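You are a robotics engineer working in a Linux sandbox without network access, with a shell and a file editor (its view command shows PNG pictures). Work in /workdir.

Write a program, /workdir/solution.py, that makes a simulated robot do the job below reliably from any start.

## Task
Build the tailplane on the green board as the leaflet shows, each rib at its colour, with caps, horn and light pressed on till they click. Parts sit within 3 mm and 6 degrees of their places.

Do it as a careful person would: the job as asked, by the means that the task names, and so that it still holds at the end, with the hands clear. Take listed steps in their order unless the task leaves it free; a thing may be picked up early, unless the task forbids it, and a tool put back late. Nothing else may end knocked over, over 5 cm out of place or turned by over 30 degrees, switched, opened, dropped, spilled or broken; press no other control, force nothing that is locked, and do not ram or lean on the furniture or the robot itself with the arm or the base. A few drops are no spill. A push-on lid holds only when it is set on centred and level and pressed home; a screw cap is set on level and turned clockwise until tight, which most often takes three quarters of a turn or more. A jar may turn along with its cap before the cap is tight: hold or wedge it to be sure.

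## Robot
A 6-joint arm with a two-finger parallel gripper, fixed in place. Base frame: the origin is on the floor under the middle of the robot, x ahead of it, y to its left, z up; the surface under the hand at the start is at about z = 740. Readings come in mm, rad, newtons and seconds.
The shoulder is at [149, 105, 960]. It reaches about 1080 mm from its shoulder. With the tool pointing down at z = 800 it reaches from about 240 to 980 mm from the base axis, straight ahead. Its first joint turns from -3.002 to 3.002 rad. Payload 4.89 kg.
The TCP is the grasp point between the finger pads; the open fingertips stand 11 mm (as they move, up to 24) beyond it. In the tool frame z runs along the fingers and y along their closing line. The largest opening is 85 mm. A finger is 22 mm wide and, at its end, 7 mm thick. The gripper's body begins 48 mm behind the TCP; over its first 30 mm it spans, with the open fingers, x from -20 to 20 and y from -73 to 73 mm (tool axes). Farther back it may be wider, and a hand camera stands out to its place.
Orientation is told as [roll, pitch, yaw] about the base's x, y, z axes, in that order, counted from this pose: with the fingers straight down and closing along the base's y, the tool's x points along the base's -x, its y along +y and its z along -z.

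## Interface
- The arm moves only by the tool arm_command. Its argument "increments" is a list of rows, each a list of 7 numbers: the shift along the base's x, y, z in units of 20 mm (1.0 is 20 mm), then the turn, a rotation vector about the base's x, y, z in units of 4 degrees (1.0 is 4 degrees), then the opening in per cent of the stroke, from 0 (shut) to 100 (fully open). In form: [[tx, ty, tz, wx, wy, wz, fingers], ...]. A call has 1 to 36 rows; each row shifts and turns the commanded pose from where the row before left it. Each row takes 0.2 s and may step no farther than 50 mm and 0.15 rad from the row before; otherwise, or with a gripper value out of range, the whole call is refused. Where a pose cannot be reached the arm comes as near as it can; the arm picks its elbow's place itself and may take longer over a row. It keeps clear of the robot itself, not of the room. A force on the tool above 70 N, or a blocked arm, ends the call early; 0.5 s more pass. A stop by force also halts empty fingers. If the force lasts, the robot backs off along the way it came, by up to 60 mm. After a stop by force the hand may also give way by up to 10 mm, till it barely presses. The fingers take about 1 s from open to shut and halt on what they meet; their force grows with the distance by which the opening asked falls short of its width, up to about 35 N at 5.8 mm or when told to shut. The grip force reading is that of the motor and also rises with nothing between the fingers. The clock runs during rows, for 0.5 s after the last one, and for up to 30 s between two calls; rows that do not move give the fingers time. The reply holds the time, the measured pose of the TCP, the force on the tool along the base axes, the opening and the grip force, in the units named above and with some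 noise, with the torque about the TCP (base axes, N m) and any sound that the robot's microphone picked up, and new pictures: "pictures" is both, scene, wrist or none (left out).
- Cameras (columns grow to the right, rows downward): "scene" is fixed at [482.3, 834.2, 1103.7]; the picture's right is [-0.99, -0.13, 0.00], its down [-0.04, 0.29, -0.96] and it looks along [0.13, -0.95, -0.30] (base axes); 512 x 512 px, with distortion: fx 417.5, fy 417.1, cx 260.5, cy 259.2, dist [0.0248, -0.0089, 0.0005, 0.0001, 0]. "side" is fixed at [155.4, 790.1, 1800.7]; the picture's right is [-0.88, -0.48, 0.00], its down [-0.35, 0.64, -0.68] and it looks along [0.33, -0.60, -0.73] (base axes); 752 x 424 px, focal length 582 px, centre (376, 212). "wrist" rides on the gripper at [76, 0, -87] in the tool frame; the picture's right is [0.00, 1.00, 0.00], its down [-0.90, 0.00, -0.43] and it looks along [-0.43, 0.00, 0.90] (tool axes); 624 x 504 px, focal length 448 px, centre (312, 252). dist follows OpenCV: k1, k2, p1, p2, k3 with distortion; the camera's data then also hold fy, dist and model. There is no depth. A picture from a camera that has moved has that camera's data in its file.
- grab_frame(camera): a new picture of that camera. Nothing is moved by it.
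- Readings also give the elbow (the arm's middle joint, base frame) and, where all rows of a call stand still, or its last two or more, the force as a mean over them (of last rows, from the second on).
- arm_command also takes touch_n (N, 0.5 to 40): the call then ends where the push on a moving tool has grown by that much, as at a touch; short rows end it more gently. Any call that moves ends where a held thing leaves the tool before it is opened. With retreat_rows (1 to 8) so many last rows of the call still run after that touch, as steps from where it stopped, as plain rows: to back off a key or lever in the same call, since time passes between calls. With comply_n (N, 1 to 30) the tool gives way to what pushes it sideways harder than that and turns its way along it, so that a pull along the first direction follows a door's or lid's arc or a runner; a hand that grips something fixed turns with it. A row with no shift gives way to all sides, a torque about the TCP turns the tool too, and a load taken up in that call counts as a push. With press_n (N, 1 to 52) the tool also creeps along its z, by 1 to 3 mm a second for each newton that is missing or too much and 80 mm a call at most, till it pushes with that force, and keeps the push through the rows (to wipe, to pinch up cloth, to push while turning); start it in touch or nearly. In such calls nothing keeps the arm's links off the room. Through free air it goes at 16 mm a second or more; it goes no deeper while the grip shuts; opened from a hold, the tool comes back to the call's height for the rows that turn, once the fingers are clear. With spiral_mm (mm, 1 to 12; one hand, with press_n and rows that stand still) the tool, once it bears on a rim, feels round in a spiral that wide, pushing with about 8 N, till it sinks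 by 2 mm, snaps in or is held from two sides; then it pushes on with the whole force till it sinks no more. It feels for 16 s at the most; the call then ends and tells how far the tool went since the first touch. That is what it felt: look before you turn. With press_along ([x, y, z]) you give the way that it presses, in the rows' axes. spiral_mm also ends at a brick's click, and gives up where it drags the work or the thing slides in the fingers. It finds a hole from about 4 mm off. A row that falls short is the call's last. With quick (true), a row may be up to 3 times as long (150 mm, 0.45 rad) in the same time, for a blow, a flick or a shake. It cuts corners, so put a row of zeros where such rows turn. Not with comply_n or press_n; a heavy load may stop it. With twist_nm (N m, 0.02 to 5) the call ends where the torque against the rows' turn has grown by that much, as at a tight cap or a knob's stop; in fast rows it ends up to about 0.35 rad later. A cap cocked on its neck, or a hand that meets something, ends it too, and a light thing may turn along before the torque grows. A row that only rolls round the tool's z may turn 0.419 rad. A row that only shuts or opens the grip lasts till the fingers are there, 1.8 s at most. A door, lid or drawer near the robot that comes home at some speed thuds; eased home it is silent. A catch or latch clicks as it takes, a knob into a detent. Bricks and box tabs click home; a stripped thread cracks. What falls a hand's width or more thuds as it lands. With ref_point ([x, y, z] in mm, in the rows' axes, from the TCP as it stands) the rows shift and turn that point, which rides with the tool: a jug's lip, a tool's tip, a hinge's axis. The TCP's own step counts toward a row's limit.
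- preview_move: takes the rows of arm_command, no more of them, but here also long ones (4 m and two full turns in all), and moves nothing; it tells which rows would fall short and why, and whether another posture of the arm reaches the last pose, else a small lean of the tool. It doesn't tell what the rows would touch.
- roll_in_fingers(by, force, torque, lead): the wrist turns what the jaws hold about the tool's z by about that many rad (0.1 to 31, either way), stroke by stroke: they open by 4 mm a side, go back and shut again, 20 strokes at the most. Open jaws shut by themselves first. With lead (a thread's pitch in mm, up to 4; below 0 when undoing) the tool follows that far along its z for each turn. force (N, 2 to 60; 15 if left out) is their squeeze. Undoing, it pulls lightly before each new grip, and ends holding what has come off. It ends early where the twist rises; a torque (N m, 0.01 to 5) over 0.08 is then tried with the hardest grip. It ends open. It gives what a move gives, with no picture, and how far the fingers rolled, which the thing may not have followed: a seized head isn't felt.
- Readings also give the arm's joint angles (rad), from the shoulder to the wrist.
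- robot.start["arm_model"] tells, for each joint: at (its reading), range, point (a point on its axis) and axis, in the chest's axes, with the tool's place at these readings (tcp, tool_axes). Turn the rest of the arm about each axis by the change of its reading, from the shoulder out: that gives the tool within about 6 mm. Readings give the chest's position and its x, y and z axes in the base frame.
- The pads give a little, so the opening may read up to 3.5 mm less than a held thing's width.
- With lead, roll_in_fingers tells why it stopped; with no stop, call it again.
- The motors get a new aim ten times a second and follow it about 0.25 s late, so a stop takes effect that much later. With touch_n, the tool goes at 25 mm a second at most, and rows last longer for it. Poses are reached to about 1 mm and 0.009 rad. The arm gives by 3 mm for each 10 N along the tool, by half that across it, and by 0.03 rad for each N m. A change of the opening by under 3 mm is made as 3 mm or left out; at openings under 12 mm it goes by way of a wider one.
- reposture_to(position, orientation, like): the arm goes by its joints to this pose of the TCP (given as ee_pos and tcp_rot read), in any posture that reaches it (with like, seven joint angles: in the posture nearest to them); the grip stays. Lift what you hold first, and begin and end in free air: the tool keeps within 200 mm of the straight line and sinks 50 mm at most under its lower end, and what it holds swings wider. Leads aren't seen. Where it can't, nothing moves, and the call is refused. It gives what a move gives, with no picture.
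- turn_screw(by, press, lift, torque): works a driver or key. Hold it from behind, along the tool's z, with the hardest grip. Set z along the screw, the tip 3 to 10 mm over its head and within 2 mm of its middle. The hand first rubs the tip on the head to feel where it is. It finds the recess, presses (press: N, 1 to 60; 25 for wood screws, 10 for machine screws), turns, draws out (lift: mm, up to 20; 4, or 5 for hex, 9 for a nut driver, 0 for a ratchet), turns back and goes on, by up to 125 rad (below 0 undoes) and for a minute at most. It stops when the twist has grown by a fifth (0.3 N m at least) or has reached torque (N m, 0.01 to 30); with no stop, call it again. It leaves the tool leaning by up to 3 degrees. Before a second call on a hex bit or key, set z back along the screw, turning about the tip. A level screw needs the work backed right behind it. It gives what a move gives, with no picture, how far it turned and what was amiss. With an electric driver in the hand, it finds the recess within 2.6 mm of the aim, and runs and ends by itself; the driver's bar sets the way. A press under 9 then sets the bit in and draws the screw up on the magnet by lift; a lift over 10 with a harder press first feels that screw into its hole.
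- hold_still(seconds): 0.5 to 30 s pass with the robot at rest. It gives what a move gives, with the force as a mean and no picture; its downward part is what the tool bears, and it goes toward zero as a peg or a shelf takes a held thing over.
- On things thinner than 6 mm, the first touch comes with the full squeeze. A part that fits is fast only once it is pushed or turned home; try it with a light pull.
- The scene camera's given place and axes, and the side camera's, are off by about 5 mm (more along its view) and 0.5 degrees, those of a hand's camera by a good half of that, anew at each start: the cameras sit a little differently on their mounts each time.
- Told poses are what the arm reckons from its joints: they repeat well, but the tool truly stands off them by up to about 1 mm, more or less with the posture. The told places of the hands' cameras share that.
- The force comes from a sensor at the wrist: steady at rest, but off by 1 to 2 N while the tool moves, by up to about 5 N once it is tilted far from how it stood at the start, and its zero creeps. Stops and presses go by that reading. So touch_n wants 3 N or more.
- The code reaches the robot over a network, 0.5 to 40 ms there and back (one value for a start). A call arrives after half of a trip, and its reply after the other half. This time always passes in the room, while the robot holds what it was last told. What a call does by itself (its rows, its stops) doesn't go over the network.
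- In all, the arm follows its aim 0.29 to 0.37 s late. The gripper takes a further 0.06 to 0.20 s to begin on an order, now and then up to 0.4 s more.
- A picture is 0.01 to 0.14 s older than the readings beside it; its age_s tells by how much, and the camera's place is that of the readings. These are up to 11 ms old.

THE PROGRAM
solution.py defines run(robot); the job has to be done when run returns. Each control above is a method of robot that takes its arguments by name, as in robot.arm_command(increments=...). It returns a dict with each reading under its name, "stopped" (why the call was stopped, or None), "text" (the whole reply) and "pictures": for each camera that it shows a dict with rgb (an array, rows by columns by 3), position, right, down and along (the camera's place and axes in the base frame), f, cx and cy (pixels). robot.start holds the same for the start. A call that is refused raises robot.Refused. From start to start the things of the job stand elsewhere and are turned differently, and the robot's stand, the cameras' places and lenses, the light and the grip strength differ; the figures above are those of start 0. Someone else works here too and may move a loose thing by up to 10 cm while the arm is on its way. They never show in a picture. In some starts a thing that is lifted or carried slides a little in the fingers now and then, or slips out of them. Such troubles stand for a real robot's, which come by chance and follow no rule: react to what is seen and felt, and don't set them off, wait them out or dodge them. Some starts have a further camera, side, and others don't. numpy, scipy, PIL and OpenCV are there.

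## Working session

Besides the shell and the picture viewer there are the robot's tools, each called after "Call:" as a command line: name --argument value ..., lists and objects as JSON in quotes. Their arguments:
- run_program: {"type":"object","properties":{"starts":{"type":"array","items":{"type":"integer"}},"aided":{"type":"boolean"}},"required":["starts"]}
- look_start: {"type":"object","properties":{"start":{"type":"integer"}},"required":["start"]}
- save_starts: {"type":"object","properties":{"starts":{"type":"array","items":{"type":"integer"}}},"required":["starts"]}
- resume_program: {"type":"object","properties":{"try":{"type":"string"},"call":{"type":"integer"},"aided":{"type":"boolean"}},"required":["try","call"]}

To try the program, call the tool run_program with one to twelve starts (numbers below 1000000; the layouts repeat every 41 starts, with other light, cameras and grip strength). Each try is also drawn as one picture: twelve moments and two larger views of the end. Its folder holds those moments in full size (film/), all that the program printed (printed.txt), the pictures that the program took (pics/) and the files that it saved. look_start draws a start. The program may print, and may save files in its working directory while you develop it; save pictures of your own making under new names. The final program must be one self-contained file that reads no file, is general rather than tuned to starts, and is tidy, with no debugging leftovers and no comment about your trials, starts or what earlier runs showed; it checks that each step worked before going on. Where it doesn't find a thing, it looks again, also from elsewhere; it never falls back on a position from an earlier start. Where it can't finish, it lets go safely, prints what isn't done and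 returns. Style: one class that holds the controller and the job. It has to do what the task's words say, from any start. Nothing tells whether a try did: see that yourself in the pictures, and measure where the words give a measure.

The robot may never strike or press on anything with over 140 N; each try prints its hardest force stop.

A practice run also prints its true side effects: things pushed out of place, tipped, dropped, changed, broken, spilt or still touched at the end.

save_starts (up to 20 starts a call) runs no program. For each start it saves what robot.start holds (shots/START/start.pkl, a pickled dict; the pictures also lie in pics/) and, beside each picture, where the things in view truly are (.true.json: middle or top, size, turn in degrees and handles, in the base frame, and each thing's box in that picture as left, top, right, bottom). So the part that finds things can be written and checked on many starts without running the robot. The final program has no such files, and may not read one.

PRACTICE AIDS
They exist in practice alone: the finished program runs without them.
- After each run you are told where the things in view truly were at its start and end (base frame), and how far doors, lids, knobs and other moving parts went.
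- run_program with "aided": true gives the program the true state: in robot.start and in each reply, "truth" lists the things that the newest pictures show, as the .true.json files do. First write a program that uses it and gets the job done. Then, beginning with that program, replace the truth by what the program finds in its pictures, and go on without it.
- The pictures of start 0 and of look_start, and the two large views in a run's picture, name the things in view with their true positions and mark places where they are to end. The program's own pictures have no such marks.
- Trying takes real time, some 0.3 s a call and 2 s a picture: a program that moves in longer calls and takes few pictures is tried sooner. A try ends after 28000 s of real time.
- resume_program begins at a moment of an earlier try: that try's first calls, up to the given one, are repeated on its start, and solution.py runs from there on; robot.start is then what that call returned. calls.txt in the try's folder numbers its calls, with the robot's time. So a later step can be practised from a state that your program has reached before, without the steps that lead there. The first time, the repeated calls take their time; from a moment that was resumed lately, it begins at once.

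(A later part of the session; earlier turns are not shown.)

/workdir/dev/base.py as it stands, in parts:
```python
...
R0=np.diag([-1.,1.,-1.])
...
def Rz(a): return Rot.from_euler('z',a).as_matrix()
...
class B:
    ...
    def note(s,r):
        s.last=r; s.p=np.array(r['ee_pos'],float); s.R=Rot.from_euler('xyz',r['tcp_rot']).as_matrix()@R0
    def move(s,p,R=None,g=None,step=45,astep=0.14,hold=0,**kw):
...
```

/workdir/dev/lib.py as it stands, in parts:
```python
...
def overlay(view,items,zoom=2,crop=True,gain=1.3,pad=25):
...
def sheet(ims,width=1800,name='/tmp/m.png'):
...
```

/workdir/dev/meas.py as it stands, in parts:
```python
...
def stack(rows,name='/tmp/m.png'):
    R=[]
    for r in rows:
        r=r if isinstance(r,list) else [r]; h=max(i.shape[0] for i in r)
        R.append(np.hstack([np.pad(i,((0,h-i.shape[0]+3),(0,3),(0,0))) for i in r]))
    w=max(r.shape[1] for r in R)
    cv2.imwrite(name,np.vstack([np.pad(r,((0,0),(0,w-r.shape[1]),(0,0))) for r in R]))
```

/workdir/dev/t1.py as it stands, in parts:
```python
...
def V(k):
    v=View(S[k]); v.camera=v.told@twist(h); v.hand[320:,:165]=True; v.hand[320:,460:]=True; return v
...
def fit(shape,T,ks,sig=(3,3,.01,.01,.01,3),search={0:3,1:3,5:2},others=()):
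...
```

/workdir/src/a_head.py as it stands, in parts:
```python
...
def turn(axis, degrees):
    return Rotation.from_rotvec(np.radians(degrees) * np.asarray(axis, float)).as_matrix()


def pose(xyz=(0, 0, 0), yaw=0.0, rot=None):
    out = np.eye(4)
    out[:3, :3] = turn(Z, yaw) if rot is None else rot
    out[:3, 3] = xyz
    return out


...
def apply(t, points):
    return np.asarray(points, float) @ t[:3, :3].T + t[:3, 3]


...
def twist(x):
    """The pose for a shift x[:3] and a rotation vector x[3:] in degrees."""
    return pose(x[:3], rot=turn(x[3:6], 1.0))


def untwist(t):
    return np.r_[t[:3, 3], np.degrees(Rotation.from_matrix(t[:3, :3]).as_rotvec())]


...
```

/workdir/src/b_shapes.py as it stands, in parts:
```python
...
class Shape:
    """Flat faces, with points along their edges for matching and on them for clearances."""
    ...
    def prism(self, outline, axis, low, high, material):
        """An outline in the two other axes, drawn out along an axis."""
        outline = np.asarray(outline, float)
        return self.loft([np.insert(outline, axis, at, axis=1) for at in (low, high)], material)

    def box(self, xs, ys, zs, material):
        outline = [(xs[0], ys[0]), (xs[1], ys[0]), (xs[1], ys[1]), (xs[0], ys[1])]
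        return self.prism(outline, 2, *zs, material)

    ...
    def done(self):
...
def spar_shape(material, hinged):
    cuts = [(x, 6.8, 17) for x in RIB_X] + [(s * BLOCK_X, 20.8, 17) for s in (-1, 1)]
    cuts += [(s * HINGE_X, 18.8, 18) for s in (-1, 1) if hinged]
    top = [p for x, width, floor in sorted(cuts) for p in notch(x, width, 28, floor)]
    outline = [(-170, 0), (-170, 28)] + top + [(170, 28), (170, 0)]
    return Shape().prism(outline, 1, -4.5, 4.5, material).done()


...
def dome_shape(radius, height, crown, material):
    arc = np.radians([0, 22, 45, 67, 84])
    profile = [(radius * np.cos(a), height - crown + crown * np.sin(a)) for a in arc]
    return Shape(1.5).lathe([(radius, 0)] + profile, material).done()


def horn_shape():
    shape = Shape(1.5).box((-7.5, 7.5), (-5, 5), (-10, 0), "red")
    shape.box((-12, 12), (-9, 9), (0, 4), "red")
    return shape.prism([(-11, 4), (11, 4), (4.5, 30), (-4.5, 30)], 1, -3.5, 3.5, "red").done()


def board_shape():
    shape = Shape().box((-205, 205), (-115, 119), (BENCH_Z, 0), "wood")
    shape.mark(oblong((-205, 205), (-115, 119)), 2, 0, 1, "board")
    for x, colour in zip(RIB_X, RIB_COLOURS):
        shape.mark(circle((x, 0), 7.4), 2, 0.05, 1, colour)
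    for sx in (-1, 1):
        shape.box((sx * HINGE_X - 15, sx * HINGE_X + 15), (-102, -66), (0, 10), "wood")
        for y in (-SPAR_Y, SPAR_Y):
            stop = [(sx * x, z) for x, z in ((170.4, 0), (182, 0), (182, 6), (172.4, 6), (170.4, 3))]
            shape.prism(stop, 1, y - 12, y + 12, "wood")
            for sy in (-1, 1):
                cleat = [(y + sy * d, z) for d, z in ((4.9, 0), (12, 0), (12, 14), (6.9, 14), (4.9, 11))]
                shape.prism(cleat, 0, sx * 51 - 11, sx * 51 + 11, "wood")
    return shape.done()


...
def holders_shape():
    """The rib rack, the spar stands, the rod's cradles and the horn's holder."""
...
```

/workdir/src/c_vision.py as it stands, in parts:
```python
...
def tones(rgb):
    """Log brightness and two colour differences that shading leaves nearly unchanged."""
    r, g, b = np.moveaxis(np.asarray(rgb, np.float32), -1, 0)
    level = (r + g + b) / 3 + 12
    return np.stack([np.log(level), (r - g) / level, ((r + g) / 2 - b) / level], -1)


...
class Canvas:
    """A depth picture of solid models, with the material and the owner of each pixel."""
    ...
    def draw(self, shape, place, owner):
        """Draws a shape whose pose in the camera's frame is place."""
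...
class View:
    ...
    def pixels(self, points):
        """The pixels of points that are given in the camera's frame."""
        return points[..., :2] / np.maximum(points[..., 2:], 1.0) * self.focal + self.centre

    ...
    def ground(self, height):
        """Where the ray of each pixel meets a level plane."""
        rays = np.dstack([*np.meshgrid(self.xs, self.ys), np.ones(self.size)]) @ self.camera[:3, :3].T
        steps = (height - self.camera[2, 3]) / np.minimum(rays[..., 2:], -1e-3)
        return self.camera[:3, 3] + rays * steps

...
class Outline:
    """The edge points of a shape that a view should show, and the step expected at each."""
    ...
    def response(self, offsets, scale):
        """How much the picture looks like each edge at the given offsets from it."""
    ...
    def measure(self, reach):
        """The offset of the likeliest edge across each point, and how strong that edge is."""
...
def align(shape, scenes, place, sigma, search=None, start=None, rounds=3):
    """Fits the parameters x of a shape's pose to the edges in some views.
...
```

View /tmp/m.png

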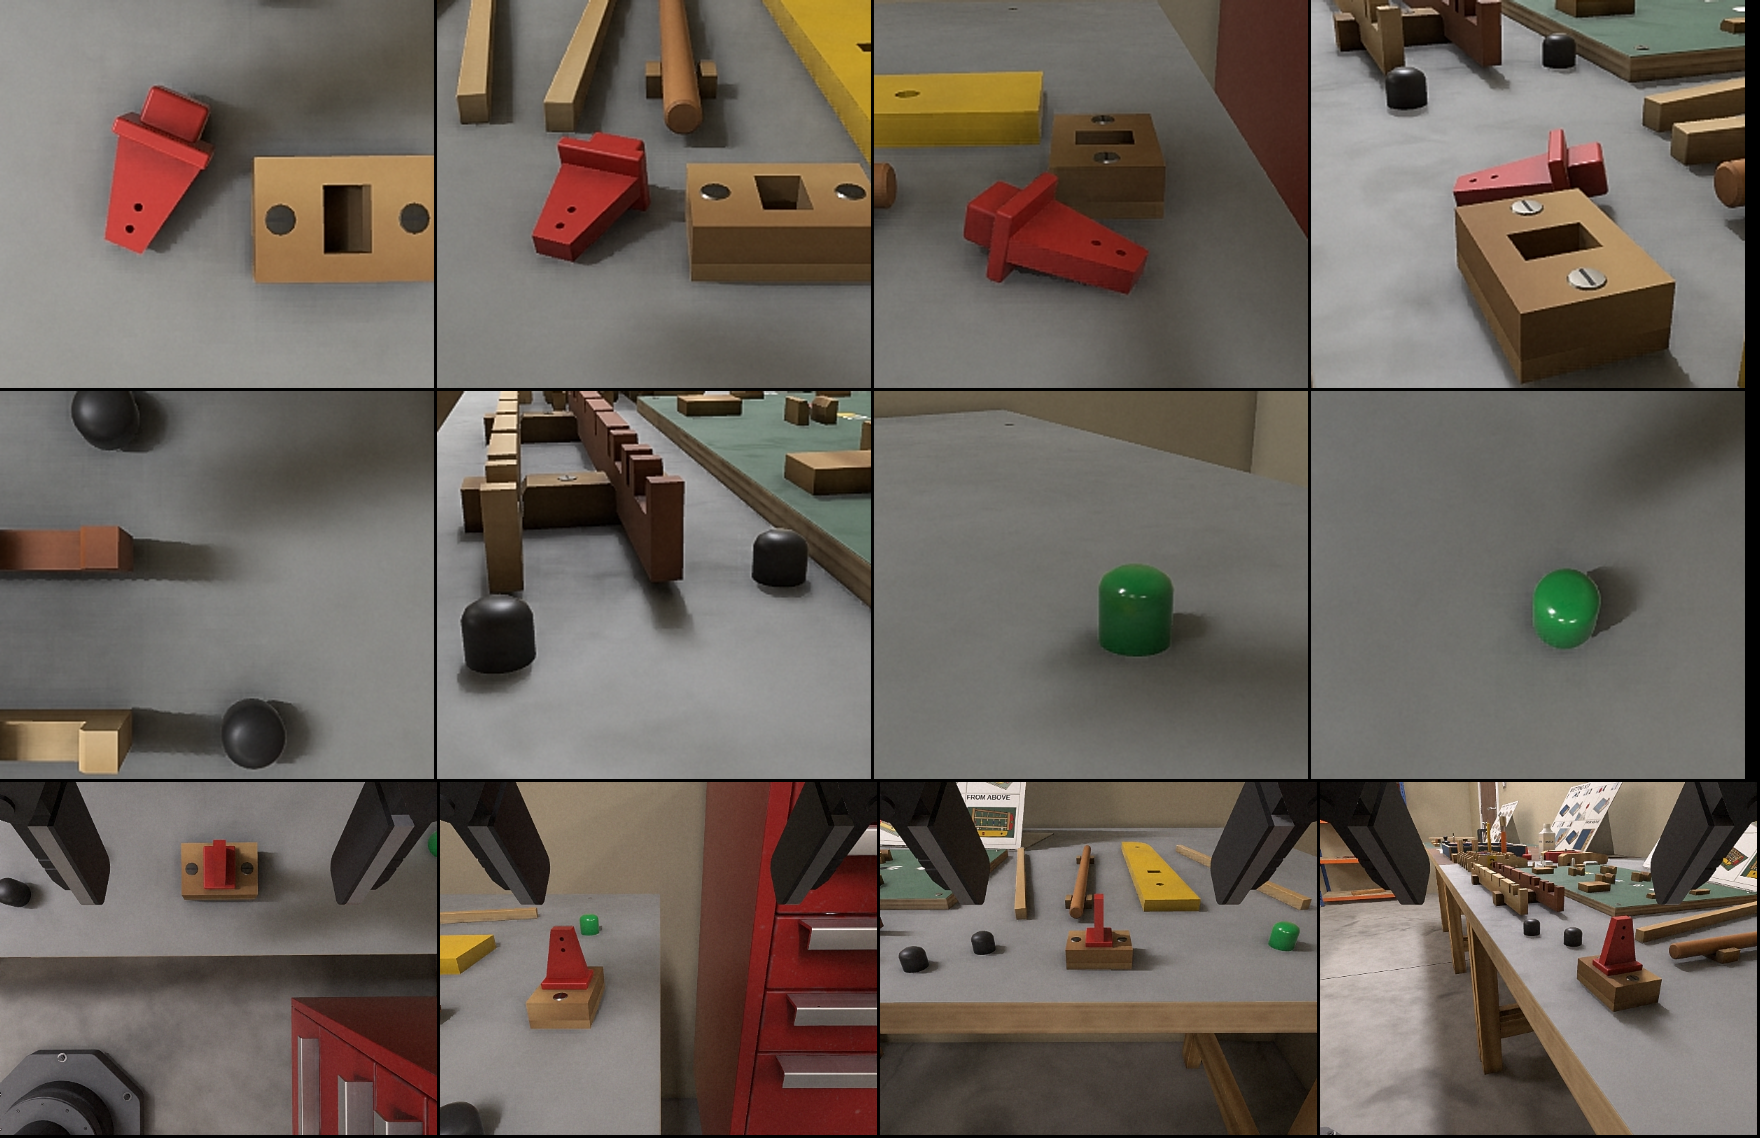

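```bash
cd /workdir/dev; cat > t5.py <<'E'
from t1 import *
from scipy.optimize import minimize
def horn(p):
    a,b,c,d,e,f,g0,g1,h0,h1,H,t=p
    s=Shape(1.5).box((-a,a),(-b,b),(-c,0),'red').box((-d,d),(-e,e),(0,f),'red')
    return s.prism([(g0,f),(g1,f),(h1,H),(h0,H)],1,-t,t,'red').done()
p=np.array([7.5,5,10,12,9,4,-11,11,-4.5,4.5,30,3.5])
Hs=holders_shape()
# rough position from the top view
v=V(31); G=v.ground(748); red=(v.tones[...,1]>0.8); c=G[red].mean(0); P=G[red][:,:2]-c[:2]; w,e=np.linalg.eigh(P.T@P); print(apply(inv(jig),c),e[:,1])
best=None
for s in (1,-1):
    ax=np.r_[e[:,1]*s,0]; xa=np.cross(Z,ax); R=np.c_[xa,np.cross(ax,xa),ax]
    for tl in (12,-12):
        R2=R@turn(X,tl)
        if R2[2,2]>0: continue
        T=pose((*(c[:2]-8*ax[:2]),748.5),rot=R2)
        T,o=fit(horn(p),T,[31,32,33,34],sig=(3,3,3,5,5,5),search={0:3,2:4,4:8},others=[(Hs,jig)])
        sup=sum((q.weights*q.response(np.zeros((1,1,2)),1)[:,0]).sum() for q in o)
        if best is None or sup>best[0]: best=(sup,T)
T=best[1]
sc=[(v,Canvas(v).draw(Hs,inv(v.camera)@jig,1)) for v in map(V,[31,32,33,34])]
def gn(make,p,T,sc,sigp,n=8):
    for it in range(n):
        s=make(p); m=align(s,sc,lambda x,v:inv(v.camera)@T@twist(x),(3,3,3,5,5,5)); T=T@twist(m.x)
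        A=[];b=[];W=[]
        # edge points as (edge index, fraction): rebuild with perturbed parameters
        def pts(sh,ei,fr): return np.array([sh._edges[i][0]+(sh._edges[i][1]-sh._edges[i][0])*f for i,f in zip(ei,fr)])
        ei=[];fr=[]
        for i,(a,bb,*_) in enumerate(s._edges):
            n_=max(1,int(np.linalg.norm(bb-a)/(0.8*s.spacing))); ei+=[i]*n_; fr+=list((np.arange(n_)+.5)/n_)
        ei=np.array(ei);fr=np.array(fr); pert=[make(p+0.01*d) for d in np.eye(len(p))]
        for v,c in sc:
            C=inv(v.camera)@T; o=Outline(v,s,C,c,5000); off,st=o.measure(4 if it<n//2 else 2)
            ids=[np.argmin(np.abs(s.points-q).sum(1)) for q in o.points]
            J=[(v.pixels(apply(C,pts(q,ei[ids],fr[ids])))-o.pixels)/0.01 for q in pert]+[(v.pixels(apply(C@twist(0.01*d),o.points))-o.pixels)/0.01 for d in np.eye(6)]
            A.append(np.stack([(j*o.across).sum(1) for j in J],1)); b.append(off); W.append(o.weights*st/(1+(off/1.5)**2))
        A,b,W=np.vstack(A),np.concatenate(b),np.concatenate(W)*0.1
        d=np.linalg.solve(A.T@(A*W[:,None])+np.diag(np.r_[np.ones(len(p))/sigp**2,np.ones(6)*.2]),A.T@(W*b))
        p=p+d[:len(p)]; T=T@twist(d[len(p):])
    print(p,m.support,untwist(inv(jig)@T))
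    return p,T,[Outline(v,make(p),inv(v.camera)@T,c,3000) for v,c in sc]
p,T,o=gn(horn,p,T,sc,1,12); print((inv(jig)@T))
ims=[overlay(q.view,[q],3.5) for q in o]
def dome(mat):
    return lambda p: dome_shape(*p,mat)
for ks,mat,p0,sel in (((36,37),'black',(8,17,6),lambda v:(v.tones[...,0]<4.1)&~v.hand),((39,40),'green',(9,22,7),lambda v:v.tones[...,1]<-0.5)):
    v=V(ks[0] if mat=='black' else ks[1]); G=v.ground(750); m=sel(v).astype(np.uint8); m=cv2.morphologyEx(m,cv2.MORPH_OPEN,np.ones((9,9)))
    n,lab,st,ce=cv2.connectedComponentsWithStats(m)
    for i in range(1,n):
        if not 500<st[i,4]<4000: continue
        c=G[lab==i].mean(0); T=pose((*c[:2],740))
        T,o=fit(dome_shape(*p0,mat),T,ks,sig=(3,3,.01,.01,.01,.01),search={0:4,1:4})
        sc=[(v2,Canvas(v2)) for v2 in map(V,ks)]
        p,T,o=gn(dome(mat),np.array(p0,float),T,sc,1,6)
        ims+=[overlay(q.view,[q],3.5) for q in o if len(q.pixels)]
sheet(ims)
E
python t5.py
```

```text
[ 383.75 -261.68   -4.  ] [0.63 0.78]
[ 390.5  -272.05   -2.83   58.54 -100.28  -82.46] sup 0.05 [0.2  0.32 0.3  1.63 1.74 1.49] 0.29s
[ 378.44 -255.47   -3.82   96.29   44.12   30.28] sup 0.04 [0.31 0.47 0.29 1.51 1.9  1.97] 0.25s
[ 7.41  5.06 10.55 11.61 10.19  2.87 -9.18 12.56 -2.38  4.82 29.83  3.28] 0.10689349789604206 [ 390.82 -271.47   -3.11   57.81  -90.84  -84.97]
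[[  -0.43   -0.06   -0.9   390.82]
 [  -0.9     0.03    0.42 -271.47]
 [  -0.      1.     -0.07   -3.11]
 [   0.      0.      0.      1.  ]]
[ 147.77 -267.04  -12.      0.     -0.     90.  ] sup 0.14 [0.4  0.36 0.01 0.01 0.01 0.01] 0.08s
[ 8.13 17.3   6.17] 0.17523603300566185 [ 147.67 -267.27  -11.14    2.38   -0.25   89.92]
[ 200.22 -211.33  -12.     -0.     -0.     90.  ] sup 0.61 [0.14 0.24 0.01 0.01 0.01 0.01] 0.09s
[ 7.84 16.11  6.82] 0.8984500762808787 [ 200.46 -211.29  -12.05   -0.02   -0.34   92.51]
[ 139.5  -163.07  -12.      0.      0.     90.  ] sup 0.18 [0.33 0.38 0.01 0.01 0.01 0.01] 0.09s
[ 8.29 17.49  5.43] 0.2198689827487204 [ 139.8  -163.62  -13.57   -1.63    1.82   90.16]
[  85.83 -165.32  -12.      0.      0.     90.  ] sup 0.32 [0.25 0.31 0.01 0.01 0.01 0.01] 0.08s
[ 7.6  19.16  5.21] 0.4791919003396001 [  85.8  -165.    -14.76   -1.64   -5.55   88.91]
[ 168.49 -169.59  -12.     -0.     -0.     90.  ] sup 0.16 [0.37 0.57 0.01 0.01 0.01 0.01] 0.09s
[ 7.98 18.65  4.77] 0.2561344838058421 [ 169.36 -169.9   -10.27    2.08    1.88   90.23]
[ 105.45 -155.36  -12.     -0.      0.     90.  ] sup 0.27 [0.37 0.36 0.01 0.01 0.01 0.01] 0.09s
[ 7.07 18.15  4.98] 0.3434614882857703 [ 105.16 -154.32  -13.38   -1.91    0.49   89.62]
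[ 163.64 -131.35  -12.     -0.     -0.     90.  ] sup 0.61 [0.18 0.2  0.01 0.01 0.01 0.01] 0.10s
[ 7.85 16.74  6.58] 0.7469912370540928 [ 164.41 -131.41  -12.27   -7.     -3.15   89.24]
[205.67 -96.94 -12.    -0.    -0.    90.  ] sup 0.18 [0.44 0.31 0.01 0.01 0.01 0.01] 0.08s
[ 8.58 15.68  6.51] 0.20350803970590425 [204.75 -97.99 -11.71   0.56   3.97  90.09]
[537.47  -1.37 -12.    -0.    -0.    90.  ] sup 0.40 [0.29 0.22 0.01 0.01 0.01 0.01] 0.08s
[ 8.56 19.24  6.1 ] 0.9299969394487344 [537.21  -1.16 -12.81  -0.52   4.12  94.28]
```

View /tmp/m.png

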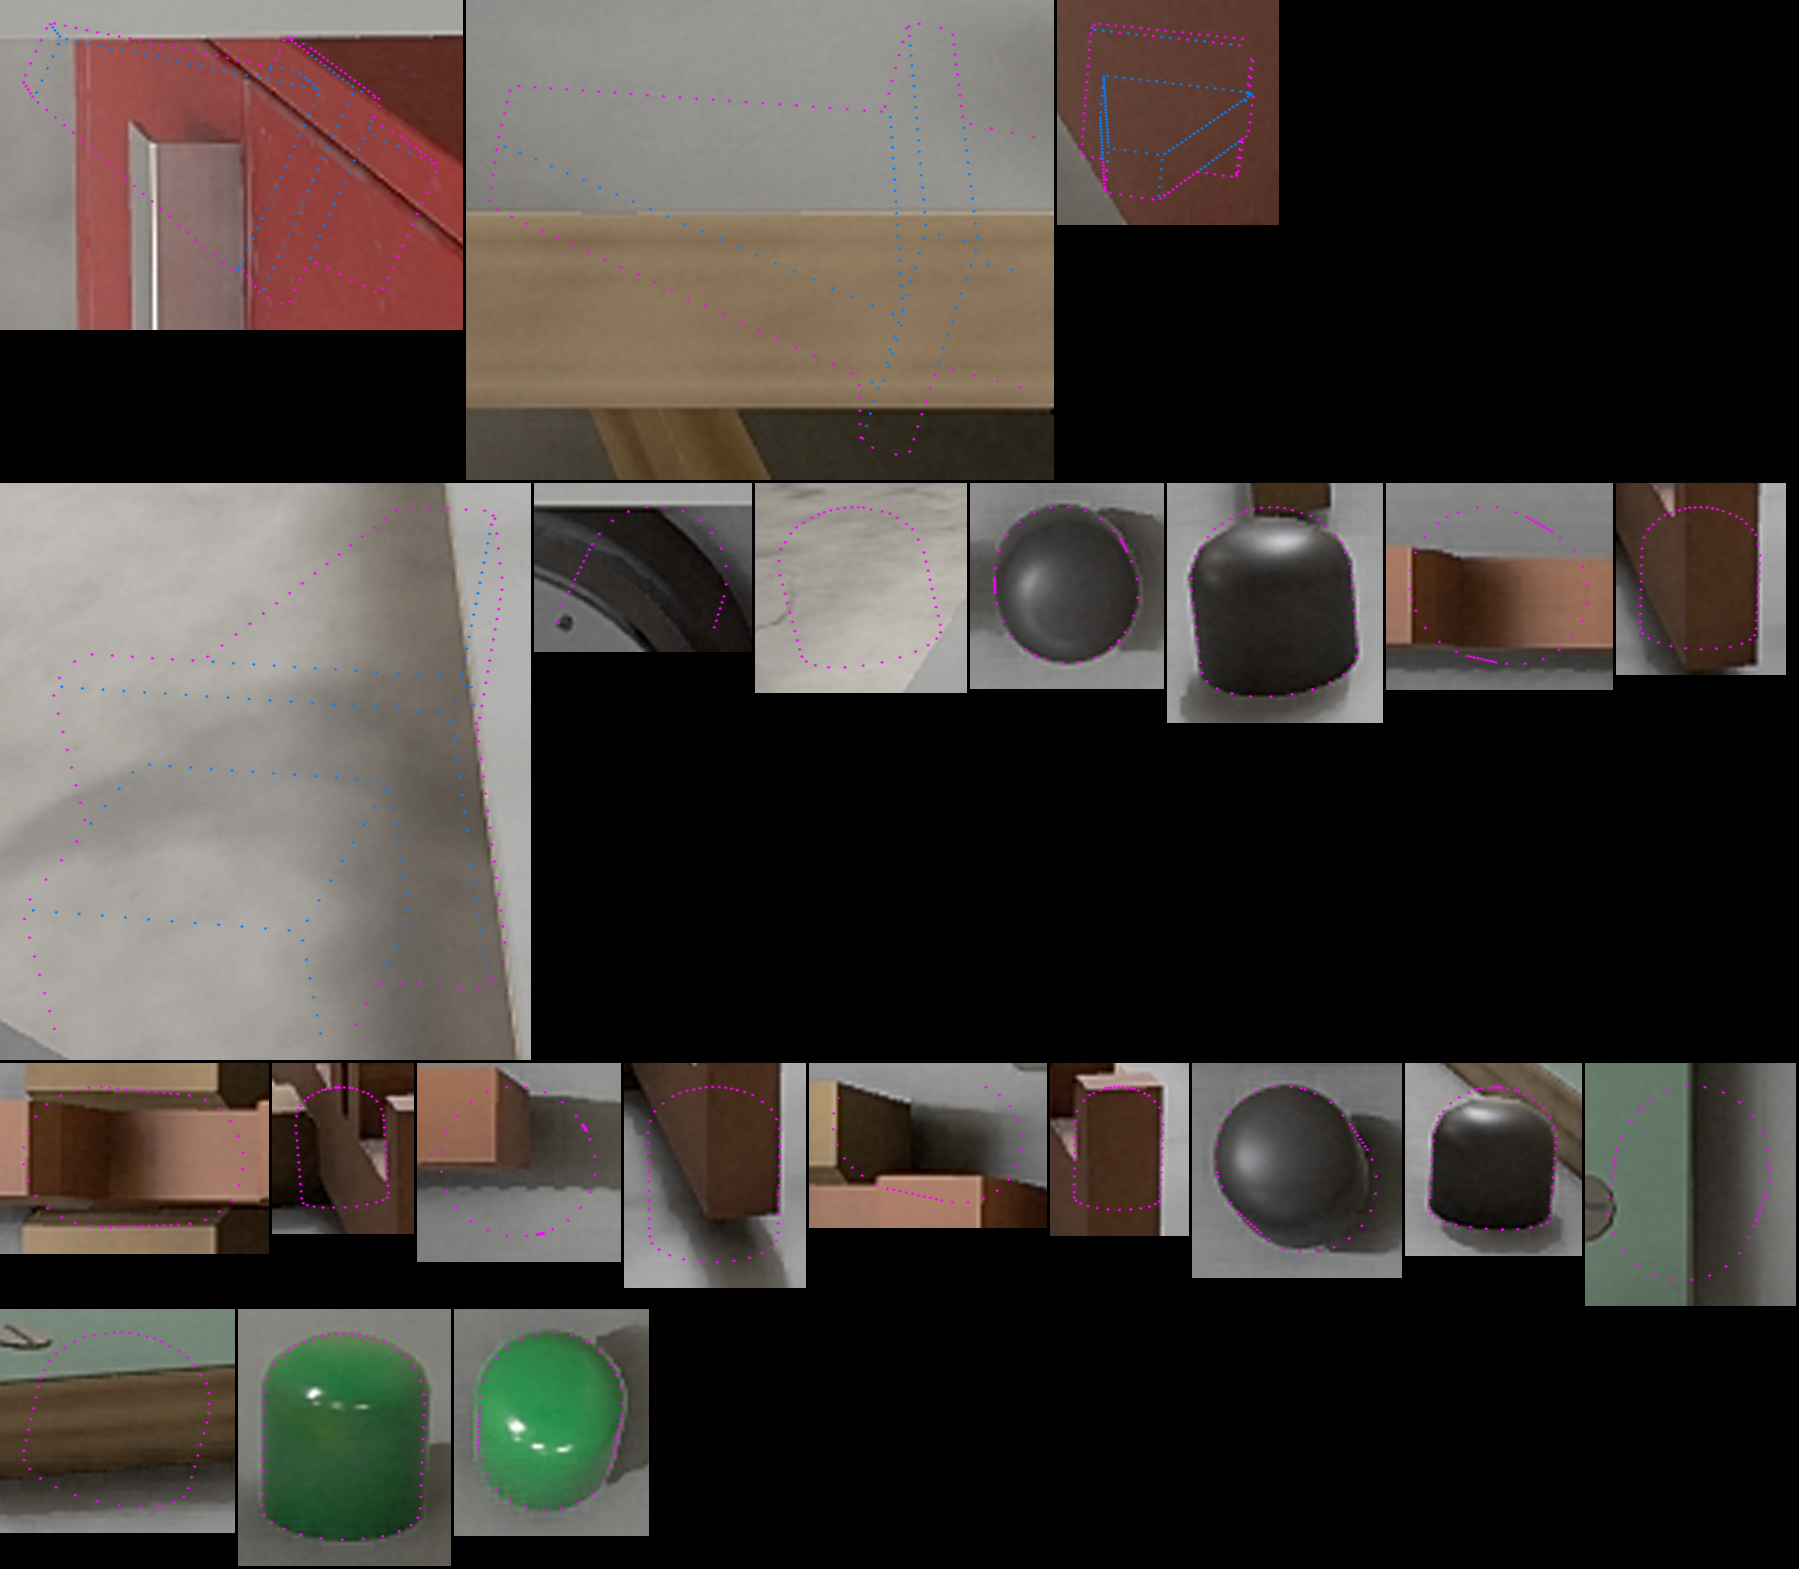

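```bash
cd /workdir/dev; python - <<'E'
s=open('t5.py').read()
s=s.replace("red=(v.tones[...,1]>0.8);","red=(v.tones[...,1]>0.8)&(G[...,0]>460);")
s=s[:s.index('def dome(mat)')]+'''
ims2=[]
for ks,mat,p0,c in (((36,37),'black',(8,15.5,6),(200.46,-211.3)),((39,40),'green',(8.7,19,6),(537.3,-1.2))):
    T,o=fit(dome_shape(*p0,mat),jig@pose((*c,-12)),ks,sig=(3,3,.01,.01,.01,.01),search={0:2,1:2})
    ims+=[overlay(q.view,[q],3.5) for q in o if len(q.pixels)]
for mat,h,y in (('wood',False,-210),('brown',True,-166)):
    T,o=fit(spar_shape(mat,h),jig@pose((0,y,-8)),[3,4,5,6,7,8,9,36,37],sig=(3,3,1,1,1,1),others=[(Hs,jig),(spar_shape('wood',not h),jig@pose((0,-376-y,-8)))])
    ims+=[overlay(q.view,[q],1.4) for q in (o[3],o[5],o[-1])]
sheet(ims)
'''
open('t5.py','w').write(s)
E
python t5.py
```

```text
[ 305.23 -196.57   -4.  ] [-0.94  0.33]
[ 308.64 -188.62   -3.02  100.44  -19.21  -17.6 ] sup 0.65 [0.1  0.12 0.09 0.4  0.38 0.65] 0.20s
[ 302.67 -206.85   -2.88   20.69  132.57  106.84] sup 0.20 [0.21 0.16 0.21 0.63 0.84 1.29] 0.24s
[  7.24   4.65   9.29  11.83   8.67   3.6  -11.22  11.53  -5.31   4.62  30.57   3.08] 0.8246945958335509 [ 308.84 -188.56   -2.59  101.32  -19.27  -16.95]
[[   0.92   -0.07   -0.38  308.84]
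 [  -0.38   -0.21   -0.9  -188.56]
 [  -0.02    0.98   -0.22   -2.59]
 [   0.      0.      0.      1.  ]]
[ 200.35 -211.27  -12.     -0.     -0.     -0.  ] sup 0.84 [0.2  0.12 0.01 0.01 0.01 0.01] 0.06s
[537.18  -1.16 -12.     0.    -0.     0.  ] sup 0.80 [0.15 0.21 0.01 0.01 0.01 0.01] 0.06s
[  -0.16 -210.36   -8.05   -0.55    0.04    0.03] sup 0.81 [0.05 0.04 0.05 0.11 0.03 0.01] 0.49s
[  -0.07 -166.13   -8.15   -0.11    0.01   -0.02] sup 0.81 [0.05 0.05 0.05 0.13 0.03 0.02] 0.54s
```

View /tmp/m.png

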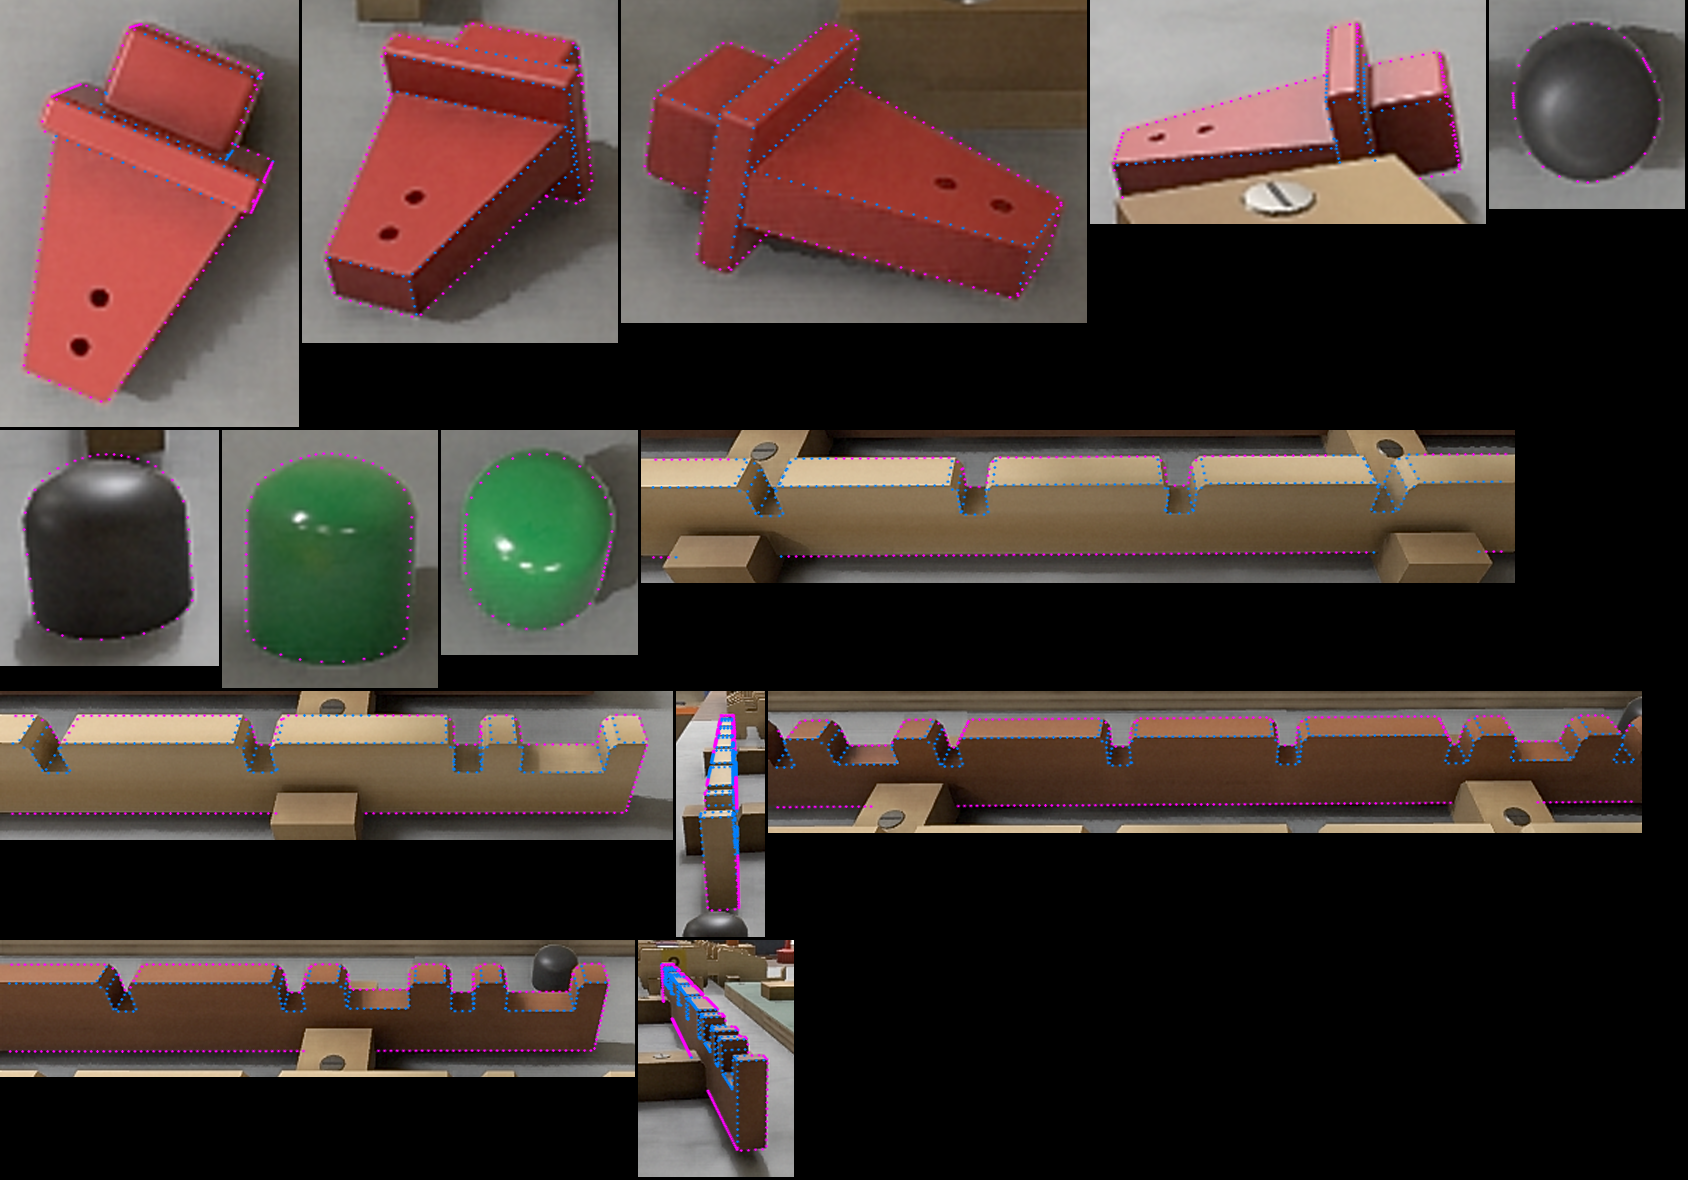

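```bash
cd /workdir; python - <<'E'
s=open('src/b_shapes.py').read()
a=s.index('def horn_shape'); b=s.index('def board_shape')
s=s[:a]+'''def horn_shape():
    shape = Shape(1.5).box((-7.3, 7.3), (-4.8, 4.8), (-9.4, 0), "red")
    shape.box((-11.9, 11.9), (-8.8, 8.8), (0, 3.7), "red")
    return shape.prism([(-11.3, 3.7), (11.3, 3.7), (5, 30.5), (-5, 30.5)], 1, -3, 3, "red").done()


'''+s[b:]
open('src/b_shapes.py','w').write(s)
E
cd dev; python - <<'E'
from lib import *
ims=[]
for s in range(28):
    p=pickle.load(open(f'/workdir/shots/{s}/start.pkl','rb'))
    if s in (0,1,24): print(p['arm_model'], {k:p[k] for k in p if k.startswith('chest')}, p['pictures']['scene']['position'])
    ims.append(cv2.resize(p['pictures']['wrist']['rgb'][...,::-1],None,fx=.4,fy=.4,interpolation=cv2.INTER_AREA)[::-1,::-1])
sheet(ims)
print(list(p))
E
```

```text
{'at': [-0.70564, 0.00297, 0.0, 1.9415, 1.94308, 1.57184, -0.70599], 'range': [[-2.96706, 2.96706], [-1.65806, 1.95477], [0.0, 0.0], [0.03491, 2.86234], [-1.15192, 4.76475], [-2.96706, 2.96706], [-3.05433, 3.05433]], 'point': [[60.0, 0.0, 0.0], [149.5, 105.0, 0.0], [149.5, 105.0, 0.0], [65.5, 4.5, 425.0], [343.3, -232.2, 281.9], [425.7, -135.5, 281.9], [501.6, -200.4, 181.8]], 'axis': [[0.0, 0.0, 1.0], [0.6485, 0.7612, 0.0], [0.0, 0.0, 0.0], [0.6485, 0.7612, 0.0], [-0.6485, -0.7612, 0.0], [-0.7612, 0.6485, 0.0014], [-0.0018, 0.0001, -1.0]], 'slides': [False, False, False, False, False, False, False], 'tcp': [501.3, -200.3, 39.7], 'tool_axes': [[-1.0, -0.0003, 0.0018], [-0.0003, 1.0, 0.0001], [-0.0018, 0.0001, -1.0]]} {'chest position': [-0.1, 0.0, 960.1], 'chest axes': [[1.0, 0.0004, 0.0], [-0.0004, 1.0, 0.0], [0.0, 0.0, 1.0]]} [ 482.3  834.2 1103.7]
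{'at': [-1.64515, 0.29304, 0.0, 1.39417, 1.68773, 1.57027, -1.64585], 'range': [[-2.96706, 2.96706], [-1.65806, 1.95477], [0.0, 0.0], [0.03491, 2.86234], [-1.15192, 4.76475], [-2.96706, 2.96706], [-3.05433, 3.05433]], 'point': [[60.0, 0.0, 0.0], [197.6, -10.3, 0.0], [197.6, -10.3, 0.0], [57.9, -122.9, 406.9], [28.9, -511.2, 361.3], [155.6, -520.7, 361.3], [148.2, -620.4, 261.4]], 'axis': [[0.0, 0.0, 1.0], [0.9972, -0.0744, 0.0], [0.0, 0.0, 0.0], [0.9972, -0.0744, 0.0], [-0.9972, 0.0744, 0.0], [0.0744, 0.9972, -0.0005], [0.0005, -0.0005, -1.0]], 'slides': [False, False, False, False, False, False, False], 'tcp': [148.2, -620.5, 119.4], 'tool_axes': [[-1.0, -0.0006, -0.0005], [-0.0006, 1.0, -0.0005], [0.0005, -0.0005, -1.0]]} {'chest position': [-0.2, 0.0, 959.9], 'chest axes': [[1.0, -0.0002, 0.0], [0.0002, 1.0, 0.0], [0.0, 0.0, 1.0]]} [ 775.7  963.2 1210.8]
{'at': [-0.9252, -0.08674, 0.0, 1.79594, 1.71025, 1.5708, -0.9252], 'range': [[-2.96706, 2.96706], [-1.65806, 1.95477], [0.0, 0.0], [0.03491, 2.86234], [-1.15192, 4.76475], [-2.96706, 2.96706], [-3.05433, 3.05433]], 'point': [[60.0, 0.0, 0.0], [170.2, 83.0, 0.0], [170.2, 83.0, 0.0], [43.4, 33.6, 423.4], [277.0, -276.5, 369.3], [378.5, -200.1, 369.3], [438.7, -280.0, 269.4]], 'axis': [[0.0, 0.0, 1.0], [0.7987, 0.6017, 0.0], [0.0, 0.0, 0.0], [0.7987, 0.6017, 0.0], [-0.7987, -0.6017, 0.0], [-0.6017, 0.7987, -0.001], [0.0006, -0.0008, -1.0]], 'slides': [False, False, False, False, False, False, False], 'tcp': [438.8, -280.1, 127.4], 'tool_axes': [[-1.0, 0.0, -0.0006], [0.0, 1.0, -0.0008], [0.0006, -0.0008, -1.0]]} {'chest position': [0.0, -0.0, 960.0], 'chest axes': [[1.0, 0.0, 0.0], [0.0, 1.0, 0.0], [0.0, 0.0, 1.0]]} [-546.3 -821.8 1249.3]
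['stopped', 'text', 'time', 'ee_pos', 'tcp_rot', 'force', 'ft_torque', 'width', 'grasp_force', 'joint angles', 'elbow', 'chest position', 'chest axes', 'pictures', 'arm_model']
```

View /tmp/m.png

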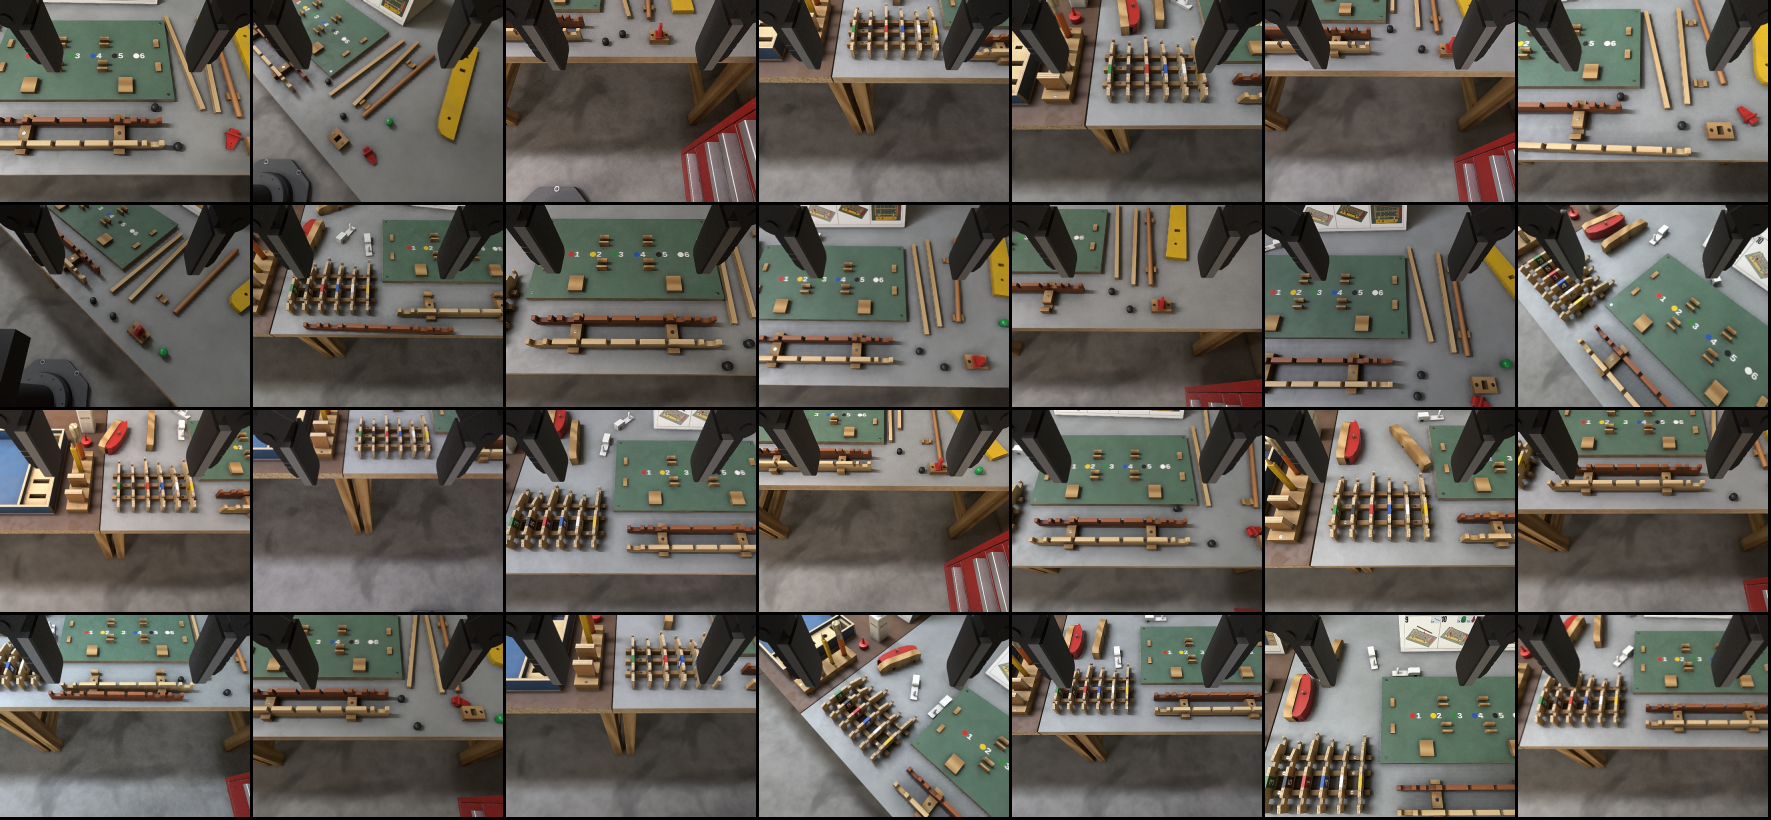

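```bash
cd /workdir; cat > dev/e4.py <<'E'
def run(robot):
    np.set_printoptions(precision=2,suppress=True,linewidth=150)
    b=B(robot)
    b.move([700,-300,900],g=0); b.move([640,-20,800],hold=3)
    def step(row,**kw):
        b.note(robot.arm_command(increments=[[float(x) for x in row]+[b.g]],**kw))
        return np.r_[b.p,np.degrees(Rot.from_matrix(b.R@R0.T).as_rotvec())]
    for name,row,n in (('x',[.01,0,0,0,0,0],12),('y',[0,.01,0,0,0,0],10),('yaw',[0,0,0,0,0,.025],12),('pitch',[0,0,0,0,.025,0],8),('z',[0,0,-.1,0,0,0],6),('zero',[0]*6,2)):
        print(name)
        for i in range(n): print(step(row))
    for g,p in ((0,(660,-100)),(30,(660,-100)),(60,(660,-100)),(100,(660,-100))):
        b.move([*p,800],Rz(np.pi/2)@R0,g=g,hold=5)
        b.move([*p,783],hold=1)
        r=b.move([*p,750],step=4,touch_n=4); print(g,r['width'],b.p,r['force'],r['text'])
        r=robot.hold_still(seconds=0.5); print(r['ee_pos'],r['force'],r.get('mean force'))
        b.note(r); print(step([0,0,0,0,0,0]),b.last['force']); print(step([0,0,-0.1,0,0,0]),b.last['force']); print(step([0,0,0.1,0,0,0]),b.last['force']); print(step([0,0,0.5,0,0,0]),b.last['force'])
    b.move([660,-100,800],g=0,hold=5); b.move([660,-100,779])
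    r=b.move([660,-100,779],hold=4,press_n=30); print(r['text'])
    print(step([0,0,0,0,0,0]),b.last['force']); print(step([0,0,1,0,0,0]),b.last['force'])
    b.move([660,-100,900])
E
cat dev/base.py dev/e4.py > solution.py
```

```text
(no output)
```

Call:
run_program --starts '[0]'

```text
start 0: the program ran to its end; ended at 90 s after 90 calls; force stops 0; side effects: none; picture: runs/007_start0/film.png
truly, at the start (base frame, mm): main spar middle [495.0, -100.0, 758.0], turned -90.0 degrees; hinge spar middle [539.0, -100.0, 758.0], turned -90.0 degrees; red rib middle [576.0, 254.0, 761.0], turned -90.0 degrees; yellow rib middle [574.0, 143.0, 761.0], turned -90.0 degrees; green rib middle [571.0, 328.0, 761.0], turned -90.0 degrees; blue rib middle [569.0, 217.0, 761.0], turned -90.0 degrees; black rib middle [566.0, 291.0, 761.0], turned -90.0 degrees; white rib middle [564.0, 180.0, 761.0], turned -90.0 degrees; root block middle [845.0, 229.0, 757.0], turned 80.0 degrees; tip block middle [789.0, 313.0, 760.0], turned -81.0 degrees; hinge bracket middle [703.0, 205.0, 754.0], turned -73.0 degrees; hinge bracket middle [820.0, 139.0, 754.0], turned -97.0 degrees; elevator middle [667.0, -510.0, 746.0], turned 1.0 degrees; stringer middle [707.0, -336.0, 745.0], turned 10.0 degrees; stringer middle [702.0, -396.0, 745.0], turned -2.0 degrees; leading edge rod middle [690.0, -431.0, 750.0], turned 0.0 degrees
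truly, at the end (base frame, mm): main spar middle [495.0, -100.0, 758.0], turned -90.0 degrees; hinge spar middle [539.0, -100.0, 758.0], turned -90.0 degrees; red rib middle [576.0, 254.0, 761.0], turned -90.0 degrees; yellow rib middle [574.0, 143.0, 761.0], turned -90.0 degrees; green rib middle [571.0, 328.0, 761.0], turned -90.0 degrees; blue rib middle [569.0, 217.0, 761.0], turned -90.0 degrees; black rib middle [566.0, 291.0, 761.0], turned -90.0 degrees; white rib middle [564.0, 180.0, 761.0], turned -90.0 degrees; root block middle [845.0, 229.0, 757.0], turned 80.0 degrees; tip block middle [789.0, 313.0, 760.0], turned -81.0 degrees; hinge bracket middle [703.0, 205.0, 754.0], turned -73.0 degrees; hinge bracket middle [820.0, 139.0, 754.0], turned -97.0 degrees; elevator middle [667.0, -510.0, 746.0], turned 1.0 degrees; stringer middle [707.0, -336.0, 745.0], turned 10.0 degrees; stringer middle [702.0, -396.0, 745.0], turned -2.0 degrees; leading edge rod middle [690.0, -431.0, 750.0], turned 0.0 degrees
, 1.571]
force: [-0.7, 0.0, 1.0]
ft_torque: [0.03, -0.07, -0.01]
width: 50.8
grasp_force: 0.5
joint angles: [-0.386, 0.595, 0.0, 1.838, 2.431, 1.573, -1.957]
elbow: [283.0, -83.1, 1311.9]
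joints allow a turn about the tool's z of: [4.887, -1.047]
chest position: [-0.1, 0.0, 960.1]
chest axes: [[1.0, 0.0, 0.0], [0.0, 1.0, 0.0], [0.0, 0.0, 1.0]]
stopped in row 5: the force on the tool changed by as much as was asked; the commanded pose now lies on the row's line, as far along as the tool got
[659.9, -100.1, 772.4] [-0.7, -0.1, 0.5] [-0.73, -0.19, 0.37]
[ 659.9  -100.1   772.4    -0.      0.18   90.01] [-0.9, -0.2, 0.4]
[ 660.   -100.1   772.3    -0.      0.18   90.01] [-1.5, -0.1, 4.8]
[ 660.   -100.1   772.4    -0.      0.18   90.01] [-1.0, -0.5, 0.5]
[ 660.   -100.    782.     -0.09    0.27   90.01] [-1.1, 0.0, 0.1]
STOP stopped in row 8: the force on the tool changed by as much as was asked; the commanded pose now lies on the row's line, as far along as the tool got
100 85.3 [ 659.9 -100.1  762.4] [-0.3, 0.8, -0.1] time: 78.8
ee_pos: [659.9, -100.1, 762.4]
tcp_rot: [0.002, 0.002, 1.571]
force: [-0.3, 0.8, -0.1]
ft_torque: [-0.08, 0.02, 0.01]
width: 85.3
grasp_force: 0.2
joint angles: [-0.386, 0.614, 0.0, 1.84, 2.454, 1.573, -1.957]
elbow: [289.0, -86.1, 1306.9]
joints allow a turn about the tool's z of: [4.887, -1.047]
chest position: [-0.1, 0.0, 960.1]
chest axes: [[1.0, 0.0, 0.0], [0.0, 1.0, 0.0], [0.0, 0.0, 1.0]]
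stopped in row 8: the force on the tool changed by as much as was asked; the commanded pose now lies on the row's line, as far along as the tool got
[660.0, -100.1, 762.4] [-0.3, 0.9, -0.3] [-0.34, 0.82, -0.01]
[ 660.   -100.1   762.4    -0.      0.18   90.01] [-0.3, 0.7, 0.1]
[ 660.1  -100.2   762.3    -0.      0.18   90.01] [-0.4, 1.1, 3.8]
[ 660.2  -100.2   762.4    -0.      0.18   90.01] [0.0, 0.9, -0.1]
[ 660.3  -100.2   772.     -0.09    0.27   90.01] [-0.8, 0.0, -0.7]
time: 87.4
ee_pos: [659.6, -99.9, 775.4]
tcp_rot: [-0.002, 0.0, 1.565]
force: [-7.7, 3.9, 28.6]
mean force: [-6.96, 3.41, 23.8]
ft_torque: [-0.09, 0.18, -0.04]
width: 0.0
grasp_force: 27.4
joint angles: [-0.387, 0.59, 0.0, 1.838, 2.429, 1.569, -1.953]
elbow: [282.1, -83.0, 1313.0]
joints allow a turn about the tool's z of: [4.887, -1.047]
chest position: [-0.7, -0.0, 960.0]
chest axes: [[1.0, 0.0, 0.0008], [0.0, 1.0, -0.0002], [-0.0008, 0.0002, 1.0]]
[659.6  -99.9  775.4   -0.09  -0.09  89.67] [-8.5, 3.8, 30.2]
[659.8  -99.9  782.6   -0.    -0.18  89.67] [-0.4, 1.3, -0.2]
```

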